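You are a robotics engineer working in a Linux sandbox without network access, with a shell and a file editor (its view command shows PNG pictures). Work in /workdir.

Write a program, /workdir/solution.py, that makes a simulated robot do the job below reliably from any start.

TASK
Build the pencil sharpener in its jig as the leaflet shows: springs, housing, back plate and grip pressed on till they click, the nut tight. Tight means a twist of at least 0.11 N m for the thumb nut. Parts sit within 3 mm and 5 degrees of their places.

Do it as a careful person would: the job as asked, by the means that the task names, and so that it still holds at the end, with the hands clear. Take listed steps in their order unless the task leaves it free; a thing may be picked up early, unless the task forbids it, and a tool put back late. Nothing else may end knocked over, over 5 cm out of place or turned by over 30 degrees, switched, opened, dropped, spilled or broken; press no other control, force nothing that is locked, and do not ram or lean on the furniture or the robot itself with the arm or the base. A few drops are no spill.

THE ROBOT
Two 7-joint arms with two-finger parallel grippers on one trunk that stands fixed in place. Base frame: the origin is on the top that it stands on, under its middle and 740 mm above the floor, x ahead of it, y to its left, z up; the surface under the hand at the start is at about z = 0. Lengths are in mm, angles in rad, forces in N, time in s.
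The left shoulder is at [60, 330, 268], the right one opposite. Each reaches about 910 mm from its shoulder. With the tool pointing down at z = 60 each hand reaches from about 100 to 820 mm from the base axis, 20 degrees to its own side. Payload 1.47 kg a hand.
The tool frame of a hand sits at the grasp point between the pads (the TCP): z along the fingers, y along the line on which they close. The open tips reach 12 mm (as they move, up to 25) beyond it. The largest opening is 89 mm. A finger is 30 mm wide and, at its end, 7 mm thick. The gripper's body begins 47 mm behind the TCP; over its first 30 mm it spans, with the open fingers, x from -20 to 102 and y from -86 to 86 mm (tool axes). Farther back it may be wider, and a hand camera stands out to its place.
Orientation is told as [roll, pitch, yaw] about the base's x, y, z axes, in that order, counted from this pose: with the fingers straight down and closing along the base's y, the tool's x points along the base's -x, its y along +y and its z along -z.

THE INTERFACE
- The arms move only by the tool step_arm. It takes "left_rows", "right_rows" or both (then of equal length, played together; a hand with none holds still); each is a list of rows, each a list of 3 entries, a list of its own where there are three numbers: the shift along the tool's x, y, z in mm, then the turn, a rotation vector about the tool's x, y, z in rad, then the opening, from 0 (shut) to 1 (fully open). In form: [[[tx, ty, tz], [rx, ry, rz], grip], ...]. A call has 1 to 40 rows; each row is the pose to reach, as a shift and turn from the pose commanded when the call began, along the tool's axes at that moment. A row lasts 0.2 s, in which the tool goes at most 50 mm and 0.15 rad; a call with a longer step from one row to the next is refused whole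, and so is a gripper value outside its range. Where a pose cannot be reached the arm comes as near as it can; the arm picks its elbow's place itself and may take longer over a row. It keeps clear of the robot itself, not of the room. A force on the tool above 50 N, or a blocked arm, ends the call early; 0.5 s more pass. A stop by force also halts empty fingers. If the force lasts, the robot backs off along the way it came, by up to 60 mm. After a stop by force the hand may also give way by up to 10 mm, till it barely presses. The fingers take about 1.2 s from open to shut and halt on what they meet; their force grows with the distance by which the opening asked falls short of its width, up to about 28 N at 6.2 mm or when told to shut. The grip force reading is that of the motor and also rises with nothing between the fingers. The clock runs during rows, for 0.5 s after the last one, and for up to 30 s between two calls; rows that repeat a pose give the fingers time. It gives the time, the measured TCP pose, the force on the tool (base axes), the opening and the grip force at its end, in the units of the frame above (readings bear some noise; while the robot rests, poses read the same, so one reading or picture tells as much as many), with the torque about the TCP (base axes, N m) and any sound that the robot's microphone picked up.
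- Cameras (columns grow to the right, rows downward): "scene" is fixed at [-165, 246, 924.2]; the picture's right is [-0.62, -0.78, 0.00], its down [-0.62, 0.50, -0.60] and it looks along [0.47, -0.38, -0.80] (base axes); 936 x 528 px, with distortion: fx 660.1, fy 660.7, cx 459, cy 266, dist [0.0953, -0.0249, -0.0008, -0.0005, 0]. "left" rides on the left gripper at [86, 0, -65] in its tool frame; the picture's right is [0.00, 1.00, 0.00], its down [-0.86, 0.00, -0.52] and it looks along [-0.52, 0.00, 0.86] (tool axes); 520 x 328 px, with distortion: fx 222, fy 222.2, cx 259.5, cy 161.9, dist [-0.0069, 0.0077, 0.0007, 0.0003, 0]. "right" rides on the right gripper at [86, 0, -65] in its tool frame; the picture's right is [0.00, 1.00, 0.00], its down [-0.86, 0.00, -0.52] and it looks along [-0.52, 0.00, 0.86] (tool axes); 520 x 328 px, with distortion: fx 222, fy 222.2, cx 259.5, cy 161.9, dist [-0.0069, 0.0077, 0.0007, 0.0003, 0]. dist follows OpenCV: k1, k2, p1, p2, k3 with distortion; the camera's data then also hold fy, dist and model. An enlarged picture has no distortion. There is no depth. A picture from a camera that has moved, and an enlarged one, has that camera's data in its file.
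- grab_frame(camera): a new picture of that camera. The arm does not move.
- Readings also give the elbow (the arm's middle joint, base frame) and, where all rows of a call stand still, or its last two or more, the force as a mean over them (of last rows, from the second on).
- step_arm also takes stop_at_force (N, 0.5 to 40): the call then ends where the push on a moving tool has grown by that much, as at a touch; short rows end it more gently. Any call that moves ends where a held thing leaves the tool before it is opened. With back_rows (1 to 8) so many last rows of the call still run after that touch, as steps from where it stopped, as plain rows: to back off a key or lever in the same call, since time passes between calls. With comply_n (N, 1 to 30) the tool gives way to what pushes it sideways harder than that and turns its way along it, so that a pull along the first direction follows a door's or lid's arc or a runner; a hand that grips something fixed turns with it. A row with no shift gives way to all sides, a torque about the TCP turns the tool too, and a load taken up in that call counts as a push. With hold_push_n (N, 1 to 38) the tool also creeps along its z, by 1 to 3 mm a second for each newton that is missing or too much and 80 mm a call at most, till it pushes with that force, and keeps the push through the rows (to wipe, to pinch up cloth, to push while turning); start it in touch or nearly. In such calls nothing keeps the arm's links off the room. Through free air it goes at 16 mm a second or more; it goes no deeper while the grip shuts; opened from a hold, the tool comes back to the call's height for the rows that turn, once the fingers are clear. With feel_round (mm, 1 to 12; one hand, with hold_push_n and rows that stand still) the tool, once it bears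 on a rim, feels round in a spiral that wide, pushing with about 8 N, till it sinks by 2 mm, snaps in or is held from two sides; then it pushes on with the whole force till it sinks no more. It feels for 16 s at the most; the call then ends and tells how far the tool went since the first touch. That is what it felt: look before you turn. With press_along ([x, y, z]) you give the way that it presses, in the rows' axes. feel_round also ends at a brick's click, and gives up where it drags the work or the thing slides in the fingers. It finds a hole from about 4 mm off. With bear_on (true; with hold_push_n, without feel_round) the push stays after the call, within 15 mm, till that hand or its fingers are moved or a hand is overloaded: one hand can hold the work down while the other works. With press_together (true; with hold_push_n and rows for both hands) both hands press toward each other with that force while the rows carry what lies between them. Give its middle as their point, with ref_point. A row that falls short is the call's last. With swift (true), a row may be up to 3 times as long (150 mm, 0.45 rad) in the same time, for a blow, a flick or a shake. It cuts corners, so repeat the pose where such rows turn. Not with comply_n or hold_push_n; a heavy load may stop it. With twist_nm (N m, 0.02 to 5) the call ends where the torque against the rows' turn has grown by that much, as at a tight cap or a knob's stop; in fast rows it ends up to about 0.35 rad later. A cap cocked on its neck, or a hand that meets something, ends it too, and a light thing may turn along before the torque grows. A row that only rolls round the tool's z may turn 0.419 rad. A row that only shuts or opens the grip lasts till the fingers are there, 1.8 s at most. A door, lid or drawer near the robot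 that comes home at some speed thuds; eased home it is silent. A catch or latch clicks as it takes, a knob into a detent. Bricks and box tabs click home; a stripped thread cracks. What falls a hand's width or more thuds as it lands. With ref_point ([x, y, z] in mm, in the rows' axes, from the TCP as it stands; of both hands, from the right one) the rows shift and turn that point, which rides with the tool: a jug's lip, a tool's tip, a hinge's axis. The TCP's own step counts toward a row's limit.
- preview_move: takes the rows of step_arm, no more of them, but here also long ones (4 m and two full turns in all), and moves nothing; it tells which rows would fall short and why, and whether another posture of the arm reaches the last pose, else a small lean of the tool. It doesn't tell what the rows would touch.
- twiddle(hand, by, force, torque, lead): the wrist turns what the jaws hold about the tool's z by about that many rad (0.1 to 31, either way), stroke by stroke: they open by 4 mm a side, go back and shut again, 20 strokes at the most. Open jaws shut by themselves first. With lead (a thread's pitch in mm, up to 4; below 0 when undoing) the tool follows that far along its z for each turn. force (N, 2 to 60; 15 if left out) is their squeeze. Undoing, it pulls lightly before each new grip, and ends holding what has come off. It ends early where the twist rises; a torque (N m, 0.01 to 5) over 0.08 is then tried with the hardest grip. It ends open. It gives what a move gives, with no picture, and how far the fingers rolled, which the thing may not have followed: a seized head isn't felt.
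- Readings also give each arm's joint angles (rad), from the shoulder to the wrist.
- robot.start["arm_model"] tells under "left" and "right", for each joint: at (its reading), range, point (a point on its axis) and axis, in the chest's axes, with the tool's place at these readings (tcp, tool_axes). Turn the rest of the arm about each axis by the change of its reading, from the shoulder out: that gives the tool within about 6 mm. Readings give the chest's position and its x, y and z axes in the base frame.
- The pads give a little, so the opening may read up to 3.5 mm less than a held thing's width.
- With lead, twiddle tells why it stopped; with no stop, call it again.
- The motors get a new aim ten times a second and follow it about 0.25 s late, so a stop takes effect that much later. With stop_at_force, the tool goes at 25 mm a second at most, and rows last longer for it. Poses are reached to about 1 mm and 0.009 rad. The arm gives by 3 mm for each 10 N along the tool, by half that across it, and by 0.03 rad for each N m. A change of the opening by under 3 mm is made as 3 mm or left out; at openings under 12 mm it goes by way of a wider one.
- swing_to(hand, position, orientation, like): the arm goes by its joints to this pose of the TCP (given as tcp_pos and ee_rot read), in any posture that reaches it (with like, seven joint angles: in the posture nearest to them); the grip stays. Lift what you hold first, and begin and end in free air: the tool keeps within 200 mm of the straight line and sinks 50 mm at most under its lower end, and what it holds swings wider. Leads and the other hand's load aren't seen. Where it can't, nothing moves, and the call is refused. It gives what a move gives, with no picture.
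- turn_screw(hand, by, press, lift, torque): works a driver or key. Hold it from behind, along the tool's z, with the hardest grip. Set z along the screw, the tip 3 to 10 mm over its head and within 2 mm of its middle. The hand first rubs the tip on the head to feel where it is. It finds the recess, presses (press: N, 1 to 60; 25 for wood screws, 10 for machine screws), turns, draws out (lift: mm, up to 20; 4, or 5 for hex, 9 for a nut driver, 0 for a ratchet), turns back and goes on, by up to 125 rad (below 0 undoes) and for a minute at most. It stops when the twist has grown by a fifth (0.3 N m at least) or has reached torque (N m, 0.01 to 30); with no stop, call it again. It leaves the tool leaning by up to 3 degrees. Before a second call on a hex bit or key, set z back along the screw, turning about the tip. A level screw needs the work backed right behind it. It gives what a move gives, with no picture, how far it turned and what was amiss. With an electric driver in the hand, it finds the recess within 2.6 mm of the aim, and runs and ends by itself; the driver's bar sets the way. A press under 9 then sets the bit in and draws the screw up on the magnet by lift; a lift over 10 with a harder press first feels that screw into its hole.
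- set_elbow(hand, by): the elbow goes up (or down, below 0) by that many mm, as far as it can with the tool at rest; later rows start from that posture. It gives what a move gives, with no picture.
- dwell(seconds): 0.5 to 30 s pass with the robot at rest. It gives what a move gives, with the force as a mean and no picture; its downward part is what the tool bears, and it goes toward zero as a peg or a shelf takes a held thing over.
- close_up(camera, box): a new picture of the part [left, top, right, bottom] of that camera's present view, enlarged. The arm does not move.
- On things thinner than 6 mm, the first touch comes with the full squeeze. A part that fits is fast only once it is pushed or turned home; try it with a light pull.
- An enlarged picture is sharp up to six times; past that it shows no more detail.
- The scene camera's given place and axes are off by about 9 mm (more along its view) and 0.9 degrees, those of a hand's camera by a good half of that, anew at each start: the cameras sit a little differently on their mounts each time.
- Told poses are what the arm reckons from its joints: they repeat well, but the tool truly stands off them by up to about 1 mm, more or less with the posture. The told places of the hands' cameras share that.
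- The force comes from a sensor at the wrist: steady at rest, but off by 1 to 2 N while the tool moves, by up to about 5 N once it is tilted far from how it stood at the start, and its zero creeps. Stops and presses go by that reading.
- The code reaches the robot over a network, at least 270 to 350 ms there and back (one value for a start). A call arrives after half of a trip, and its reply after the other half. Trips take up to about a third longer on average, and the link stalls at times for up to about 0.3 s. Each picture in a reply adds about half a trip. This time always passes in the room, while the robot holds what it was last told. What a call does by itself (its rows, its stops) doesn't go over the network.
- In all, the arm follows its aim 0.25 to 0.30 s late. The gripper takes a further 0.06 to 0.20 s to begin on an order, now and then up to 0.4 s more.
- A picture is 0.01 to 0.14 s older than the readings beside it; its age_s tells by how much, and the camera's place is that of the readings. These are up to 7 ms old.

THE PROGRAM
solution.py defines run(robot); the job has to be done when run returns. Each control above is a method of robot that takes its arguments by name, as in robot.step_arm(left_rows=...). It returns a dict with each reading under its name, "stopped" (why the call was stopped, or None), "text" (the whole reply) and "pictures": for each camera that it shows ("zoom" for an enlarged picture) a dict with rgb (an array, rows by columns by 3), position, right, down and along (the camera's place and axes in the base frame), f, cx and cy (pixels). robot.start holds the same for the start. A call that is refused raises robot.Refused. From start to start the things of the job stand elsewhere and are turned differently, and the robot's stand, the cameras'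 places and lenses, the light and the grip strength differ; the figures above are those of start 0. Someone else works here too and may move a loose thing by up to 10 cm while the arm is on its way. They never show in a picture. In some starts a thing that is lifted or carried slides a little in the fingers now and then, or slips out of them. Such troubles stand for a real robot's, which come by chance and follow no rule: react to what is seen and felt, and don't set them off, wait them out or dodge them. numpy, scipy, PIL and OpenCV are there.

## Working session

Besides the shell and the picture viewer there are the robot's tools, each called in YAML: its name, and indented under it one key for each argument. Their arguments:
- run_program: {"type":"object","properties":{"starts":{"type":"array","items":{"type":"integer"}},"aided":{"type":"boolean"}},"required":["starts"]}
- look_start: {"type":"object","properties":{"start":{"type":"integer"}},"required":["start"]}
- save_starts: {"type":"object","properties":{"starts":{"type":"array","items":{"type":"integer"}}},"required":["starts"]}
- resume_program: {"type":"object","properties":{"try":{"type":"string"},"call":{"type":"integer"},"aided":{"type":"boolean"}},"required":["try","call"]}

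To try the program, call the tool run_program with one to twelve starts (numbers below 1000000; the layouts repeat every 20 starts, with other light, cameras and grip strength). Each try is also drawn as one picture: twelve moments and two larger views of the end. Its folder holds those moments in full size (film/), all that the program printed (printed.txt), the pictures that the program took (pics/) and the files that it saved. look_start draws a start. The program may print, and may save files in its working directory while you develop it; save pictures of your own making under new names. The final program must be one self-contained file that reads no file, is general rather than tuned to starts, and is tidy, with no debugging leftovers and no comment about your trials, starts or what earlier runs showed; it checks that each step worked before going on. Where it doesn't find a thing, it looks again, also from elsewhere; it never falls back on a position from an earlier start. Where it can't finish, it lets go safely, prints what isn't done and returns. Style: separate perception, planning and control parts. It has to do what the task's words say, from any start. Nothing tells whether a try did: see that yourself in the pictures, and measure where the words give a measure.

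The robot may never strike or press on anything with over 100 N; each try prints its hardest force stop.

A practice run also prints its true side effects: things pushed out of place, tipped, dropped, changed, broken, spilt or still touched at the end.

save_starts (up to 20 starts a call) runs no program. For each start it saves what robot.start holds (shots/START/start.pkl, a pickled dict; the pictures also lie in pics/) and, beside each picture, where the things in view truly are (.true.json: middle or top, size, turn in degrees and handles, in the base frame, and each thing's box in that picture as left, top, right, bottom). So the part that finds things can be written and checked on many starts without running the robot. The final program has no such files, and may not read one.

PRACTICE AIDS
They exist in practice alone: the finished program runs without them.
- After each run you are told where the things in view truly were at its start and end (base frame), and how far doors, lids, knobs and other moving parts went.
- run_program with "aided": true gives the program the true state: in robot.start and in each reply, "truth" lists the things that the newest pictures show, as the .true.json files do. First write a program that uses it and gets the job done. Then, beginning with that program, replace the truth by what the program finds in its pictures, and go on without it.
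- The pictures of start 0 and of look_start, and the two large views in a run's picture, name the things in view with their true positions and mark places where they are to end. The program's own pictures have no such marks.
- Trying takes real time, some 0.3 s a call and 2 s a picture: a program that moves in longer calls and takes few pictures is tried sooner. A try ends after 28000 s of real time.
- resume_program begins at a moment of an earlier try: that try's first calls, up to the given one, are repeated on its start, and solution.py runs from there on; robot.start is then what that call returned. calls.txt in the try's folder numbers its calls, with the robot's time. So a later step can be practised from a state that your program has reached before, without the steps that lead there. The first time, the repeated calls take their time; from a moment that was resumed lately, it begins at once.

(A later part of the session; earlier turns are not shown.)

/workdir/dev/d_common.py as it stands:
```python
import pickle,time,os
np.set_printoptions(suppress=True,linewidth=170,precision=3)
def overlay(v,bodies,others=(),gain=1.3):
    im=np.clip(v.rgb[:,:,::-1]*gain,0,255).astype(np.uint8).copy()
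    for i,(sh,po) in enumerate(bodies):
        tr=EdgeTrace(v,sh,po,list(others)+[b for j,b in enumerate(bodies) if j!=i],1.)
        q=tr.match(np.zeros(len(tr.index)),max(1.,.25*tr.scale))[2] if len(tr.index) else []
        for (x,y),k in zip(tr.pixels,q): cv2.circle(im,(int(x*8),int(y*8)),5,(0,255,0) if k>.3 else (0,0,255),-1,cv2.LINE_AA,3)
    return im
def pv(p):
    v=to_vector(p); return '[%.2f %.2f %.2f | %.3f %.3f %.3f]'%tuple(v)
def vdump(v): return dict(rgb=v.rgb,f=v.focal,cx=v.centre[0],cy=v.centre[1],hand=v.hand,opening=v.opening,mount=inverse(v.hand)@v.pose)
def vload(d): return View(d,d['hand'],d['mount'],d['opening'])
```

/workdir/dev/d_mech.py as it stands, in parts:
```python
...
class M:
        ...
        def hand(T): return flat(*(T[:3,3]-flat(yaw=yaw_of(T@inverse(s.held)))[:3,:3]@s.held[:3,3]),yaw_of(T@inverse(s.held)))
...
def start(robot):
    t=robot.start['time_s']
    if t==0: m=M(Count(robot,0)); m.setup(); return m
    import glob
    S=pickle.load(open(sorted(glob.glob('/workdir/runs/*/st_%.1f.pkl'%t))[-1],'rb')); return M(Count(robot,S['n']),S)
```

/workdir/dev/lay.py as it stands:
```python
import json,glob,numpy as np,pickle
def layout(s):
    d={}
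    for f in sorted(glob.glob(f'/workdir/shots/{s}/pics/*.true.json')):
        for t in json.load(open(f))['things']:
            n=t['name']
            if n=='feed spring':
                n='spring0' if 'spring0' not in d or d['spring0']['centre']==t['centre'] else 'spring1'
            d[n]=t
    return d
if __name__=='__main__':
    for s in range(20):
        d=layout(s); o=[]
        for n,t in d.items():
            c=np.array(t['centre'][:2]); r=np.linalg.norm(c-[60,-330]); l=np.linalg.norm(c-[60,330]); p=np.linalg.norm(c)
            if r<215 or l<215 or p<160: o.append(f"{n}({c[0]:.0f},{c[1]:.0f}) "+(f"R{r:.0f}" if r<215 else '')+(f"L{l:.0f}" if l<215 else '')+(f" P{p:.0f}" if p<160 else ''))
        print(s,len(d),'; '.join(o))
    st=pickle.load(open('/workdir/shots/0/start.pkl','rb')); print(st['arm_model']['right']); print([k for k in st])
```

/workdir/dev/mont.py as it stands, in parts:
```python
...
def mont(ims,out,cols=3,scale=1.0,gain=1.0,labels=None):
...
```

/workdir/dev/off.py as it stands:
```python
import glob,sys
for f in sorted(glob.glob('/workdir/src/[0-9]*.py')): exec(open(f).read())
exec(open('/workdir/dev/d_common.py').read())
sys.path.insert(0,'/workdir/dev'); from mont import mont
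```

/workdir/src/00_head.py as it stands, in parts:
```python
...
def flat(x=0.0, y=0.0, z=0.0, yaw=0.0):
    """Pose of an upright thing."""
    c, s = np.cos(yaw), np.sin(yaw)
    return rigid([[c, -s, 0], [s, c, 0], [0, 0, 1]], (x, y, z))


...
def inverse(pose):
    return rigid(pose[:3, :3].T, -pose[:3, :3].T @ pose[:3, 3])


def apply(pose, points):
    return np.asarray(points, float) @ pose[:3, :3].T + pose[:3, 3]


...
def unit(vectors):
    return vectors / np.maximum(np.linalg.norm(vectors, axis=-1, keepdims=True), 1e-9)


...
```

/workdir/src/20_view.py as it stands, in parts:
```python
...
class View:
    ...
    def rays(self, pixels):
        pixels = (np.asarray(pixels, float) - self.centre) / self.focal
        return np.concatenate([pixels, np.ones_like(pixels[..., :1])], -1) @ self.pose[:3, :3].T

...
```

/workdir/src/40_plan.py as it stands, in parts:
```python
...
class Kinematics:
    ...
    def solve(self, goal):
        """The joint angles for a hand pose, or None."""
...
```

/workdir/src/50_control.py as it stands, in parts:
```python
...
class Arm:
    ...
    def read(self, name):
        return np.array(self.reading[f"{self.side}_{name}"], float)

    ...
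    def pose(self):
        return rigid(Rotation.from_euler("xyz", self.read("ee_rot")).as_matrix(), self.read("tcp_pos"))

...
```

View /tmp/m.png

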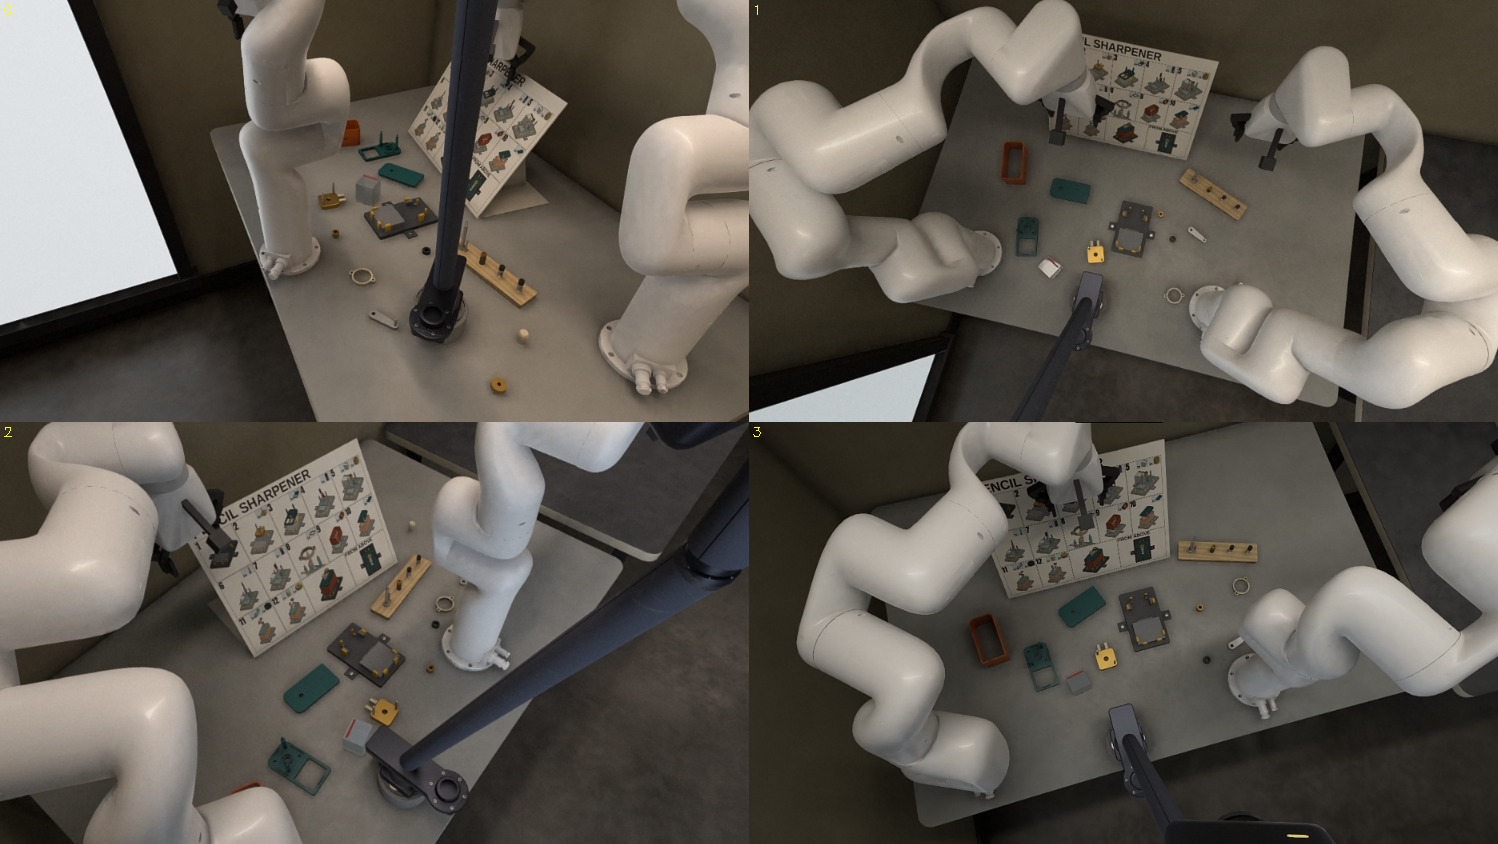

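```bash
cd /workdir; cat > /tmp/a.py <<'E'
exec(open('/workdir/dev/off.py').read())
d=pickle.load(open('runs/016_start0/a.pkl','rb'))
V=[vload(v) for v in d['survey']]
print([pv(v.hand) for v in V[::6]])
mont([v.rgb[:,:,::-1] for v in V[:12]],'/tmp/m.png',3,.95)
E
python3 /tmp/a.py
```

```text
['[300.40 -0.50 329.80 | -0.004 -0.004 -3.140]', '[329.80 -329.70 329.90 | -0.005 -0.004 -3.139]', '[330.70 129.30 330.00 | -0.003 -0.005 -2.204]']
```

View /tmp/m.png

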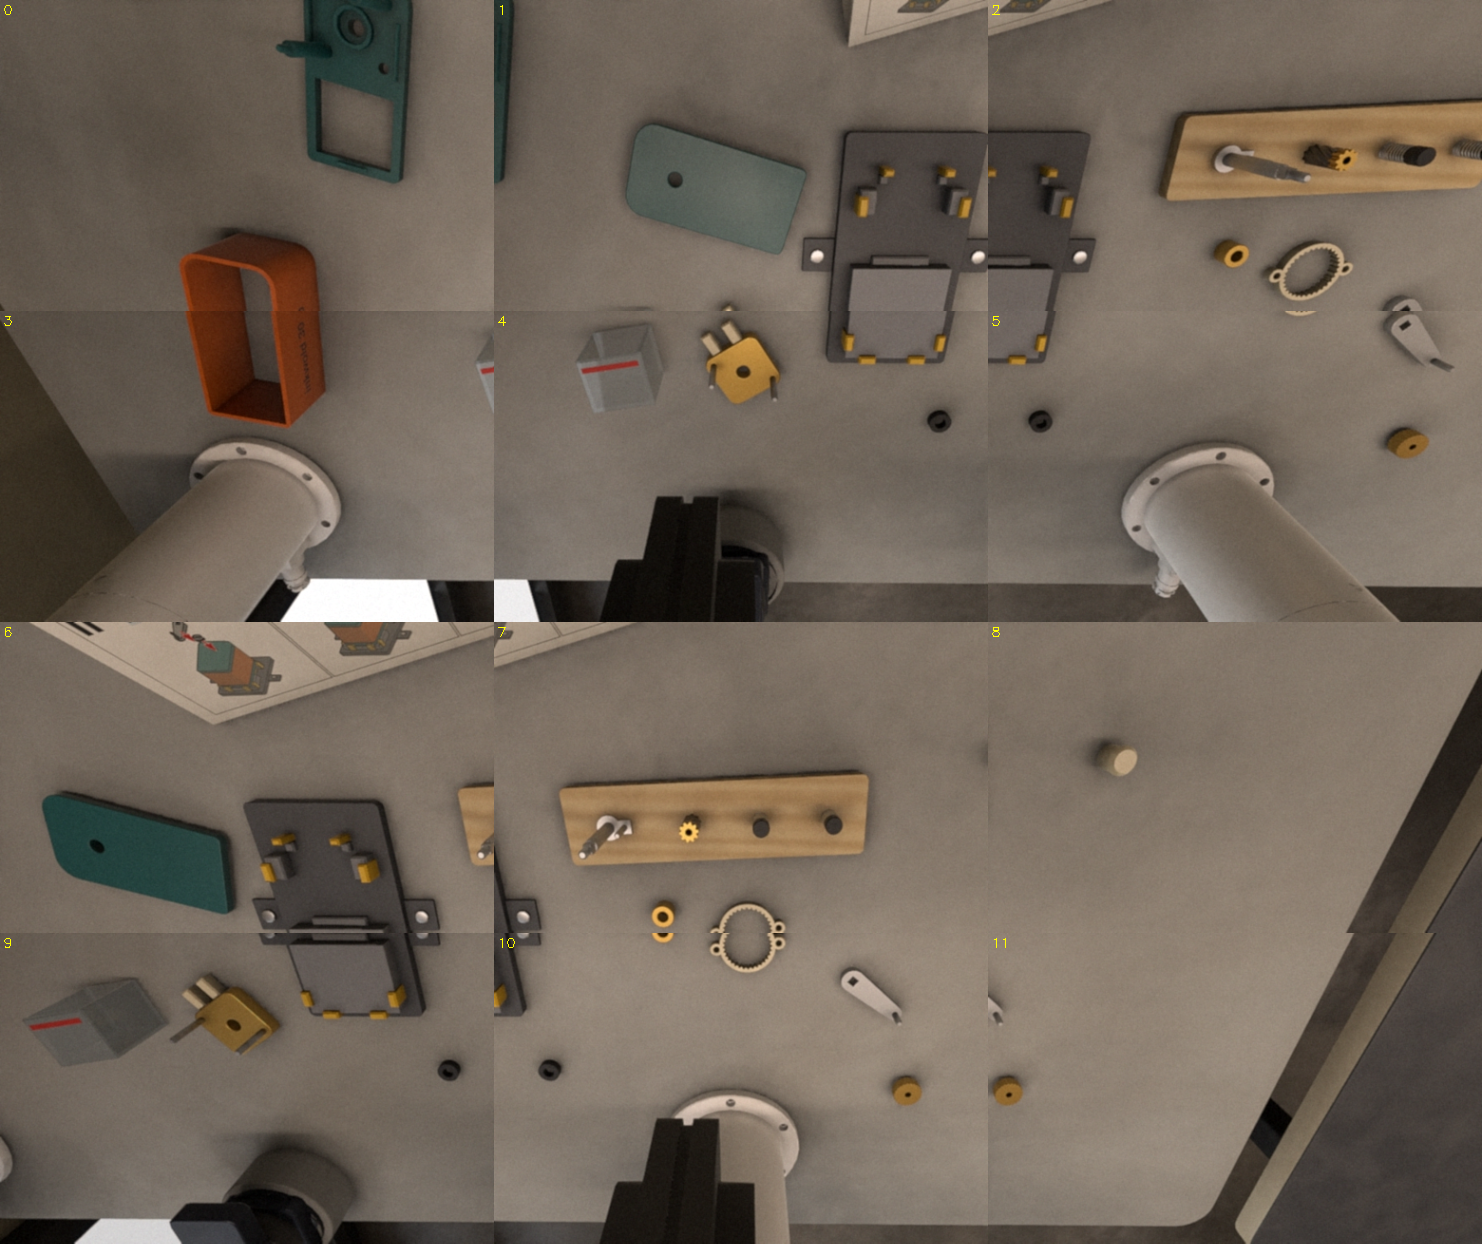

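```bash
cd /workdir; cat > /tmp/a.py <<'E'
exec(open('/workdir/dev/off.py').read())
from lay import layout
def cam(s):
    return pickle.load(open(f'shots/{s}/start.pkl','rb'))['pictures']['scene']
def ray(p,u,v):
    K=np.array([[p['f'],0,p['cx']],[0,p['fy'],p['cy']],[0,0,1]]); x,y=cv2.undistortPoints(np.array([[[u,v]]],float),K,np.array(p['dist']))[0,0]
    return np.array(p['position']),unit(x*np.array(p['right'])+y*np.array(p['down'])+np.array(p['along']))
def tri(rs):
    A=sum(np.eye(3)-np.outer(d,d) for o,d in rs); b=sum((np.eye(3)-np.outer(d,d))@o for o,d in rs); return np.linalg.solve(A,b)
for pts in ({7:(412,341),18:(457,404),19:(450,357),0:(470,453)},{7:(441,344),18:(476,381),19:(479,351),0:(490,439)}):
    print(tri([ray(cam(s),*q) for s,q in pts.items()]))
# leaflet corners in start 0 scene: bottom-left, bottom-right, top-right
d=pickle.load(open('runs/016_start0/a.pkl','rb')); V=[vload(v) for v in d['survey']]
for v in V: v.pose=v.hand@d['mount']
t=layout(0)['leaflet']; F=flat(*t['centre'][:2],0,np.radians(t['yaw']+90))
def hr(v,u,w): return v.pose[:3,3],unit(v.rays([u,w]))
c=tri([hr(V[1],(849-494)/.95,45/.95),hr(V[6],214/.95,(723-622)/.95)]); print(c,apply(inverse(F),c))
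# side edge direction from V[6]: points on left edge, intersect with plane y=210
for u,w in ((214,723),(130,675),(40,625)):
    o,dd=hr(V[6],u/.95,(w-622)/.95); o=apply(inverse(F),o); dd=dd@F[:3,:3]; print(o+dd*(apply(inverse(F),c)[1]-o[1])/dd[1])
p=cam(0)
for u,w in ((397,289),(531,173),(473,11)):
    o,dd=ray(p,u,w); o=apply(inverse(F),o); dd=dd@F[:3,:3]; y=210 if u<400 else -210; print(o+dd*(y-o[1])/dd[1])
E
python3 /tmp/a.py; ls runs/002_start0/pics | head -20; ls pics | head -50
```

```text
[ 69.612  38.098 120.346]
[ 78.494 -14.366  75.105]
[394.752 -72.11    5.255] [-97.414 209.685   5.255]
[-99.226 209.685   5.609]
[-73.928 209.685  48.712]
[-54.483 209.685  83.336]
[-94.295 210.     17.382]
[ -90.831 -210.     -46.417]
[  64.318 -210.     255.336]
000_left.json
000_left.png
000_right.json
000_right.png
000_scene.json
000_scene.png
001_zoom.json
001_zoom.png
002_zoom.json
002_zoom.png
003_zoom.json
003_zoom.png
004_zoom.json
004_zoom.png
005_zoom.json
005_zoom.png
006_right.json
006_right.png
l1.png
l2.png
l3.png
m.png
m1.png
m2.png
```

```bash
cd /workdir; ls -la . src dev; wc -l src/* dev/*
```

```text
.:
total 104
drwxr-xr-x  8 agent agent  4096 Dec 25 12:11 .
drwxr-xr-x 22 root  root   4096 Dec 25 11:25 ..
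drwxr-xr-x  2 agent agent  4096 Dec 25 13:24 dev
drwxr-xr-x  2 agent agent  4096 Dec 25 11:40 pics
drwxr-xr-x 38 agent agent  4096 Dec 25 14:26 runs
drwxr-xr-x 22 agent agent  4096 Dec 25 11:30 shots
-rw-r--r--  1 agent agent 62036 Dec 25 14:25 solution.py
drwxr-xr-x  2 agent agent  4096 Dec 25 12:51 src
drwxr-xr-x  3 agent agent  4096 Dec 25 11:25 start0

dev:
total 108
drwxr-xr-x 2 agent agent  4096 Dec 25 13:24 .
drwxr-xr-x 8 agent agent  4096 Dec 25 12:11 ..
-rw-r--r-- 1 agent agent   176 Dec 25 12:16 X8r.npy
-rw-r--r-- 1 agent agent  3639 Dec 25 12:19 ba.py
-rwxr-xr-x 1 agent agent   107 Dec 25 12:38 build.sh
-rw-r--r-- 1 agent agent  1698 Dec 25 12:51 d_cal.py
-rw-r--r-- 1 agent agent   836 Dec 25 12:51 d_common.py
-rw-r--r-- 1 agent agent 11386 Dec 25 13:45 d_mech.py
-rw-r--r-- 1 agent agent  3790 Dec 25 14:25 d_run.py
-rw-r--r-- 1 agent agent  1204 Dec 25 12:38 d_survey.py
-rw-r--r-- 1 agent agent   928 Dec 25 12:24 lay.py
-rw-r--r-- 1 agent agent  6286 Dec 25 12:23 models_par.py
-rw-r--r-- 1 agent agent   849 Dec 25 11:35 mont.py
-rw-r--r-- 1 agent agent   194 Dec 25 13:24 off.py
-rw-r--r-- 1 agent agent  1607 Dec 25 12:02 ortho.py
-rw-r--r-- 1 agent agent   855 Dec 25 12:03 prof.py
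-rw-r--r-- 1 agent agent   301 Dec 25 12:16 t1.py
-rw-r--r-- 1 agent agent   997 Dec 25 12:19 t2.py
-rw-r--r-- 1 agent agent  1018 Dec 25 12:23 t3.py
-rw-r--r-- 1 agent agent  1123 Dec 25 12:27 t4.py
-rw-r--r-- 1 agent agent  1987 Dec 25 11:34 x0.py
-rw-r--r-- 1 agent agent  9172 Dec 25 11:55 x1.py

src:
total 68
drwxr-xr-x 2 agent agent 4096 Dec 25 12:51 .
drwxr-xr-x 8 agent agent 4096 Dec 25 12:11 ..
-rw-r--r-- 1 agent agent 2201 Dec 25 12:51 00_head.py
-rw-r--r-- 1 agent agent 8942 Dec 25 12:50 10_shape.py
-rw-r--r-- 1 agent agent 9496 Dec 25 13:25 15_parts.py
-rw-r--r-- 1 agent agent 7297 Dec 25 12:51 20_view.py
-rw-r--r-- 1 agent agent 3716 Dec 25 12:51 30_fit.py
-rw-r--r-- 1 agent agent 5829 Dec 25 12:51 35_search.py
-rw-r--r-- 1 agent agent 3286 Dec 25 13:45 40_plan.py
-rw-r--r-- 1 agent agent 5257 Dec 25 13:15 50_control.py
   80 src/00_head.py
  180 src/10_shape.py
  238 src/15_parts.py
  144 src/20_view.py
   77 src/30_fit.py
   98 src/35_search.py
   64 src/40_plan.py
  110 src/50_control.py
    1 dev/X8r.npy
   51 dev/ba.py
    3 dev/build.sh
   26 dev/d_cal.py
   13 dev/d_common.py
  138 dev/d_mech.py
   57 dev/d_run.py
   22 dev/d_survey.py
   18 dev/lay.py
   86 dev/models_par.py
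   14 dev/mont.py
    4 dev/off.py
   24 dev/ortho.py
   13 dev/prof.py
    5 dev/t1.py
   14 dev/t2.py
   13 dev/t3.py
   15 dev/t4.py
   34 dev/x0.py
  159 dev/x1.py
 1701 total
```

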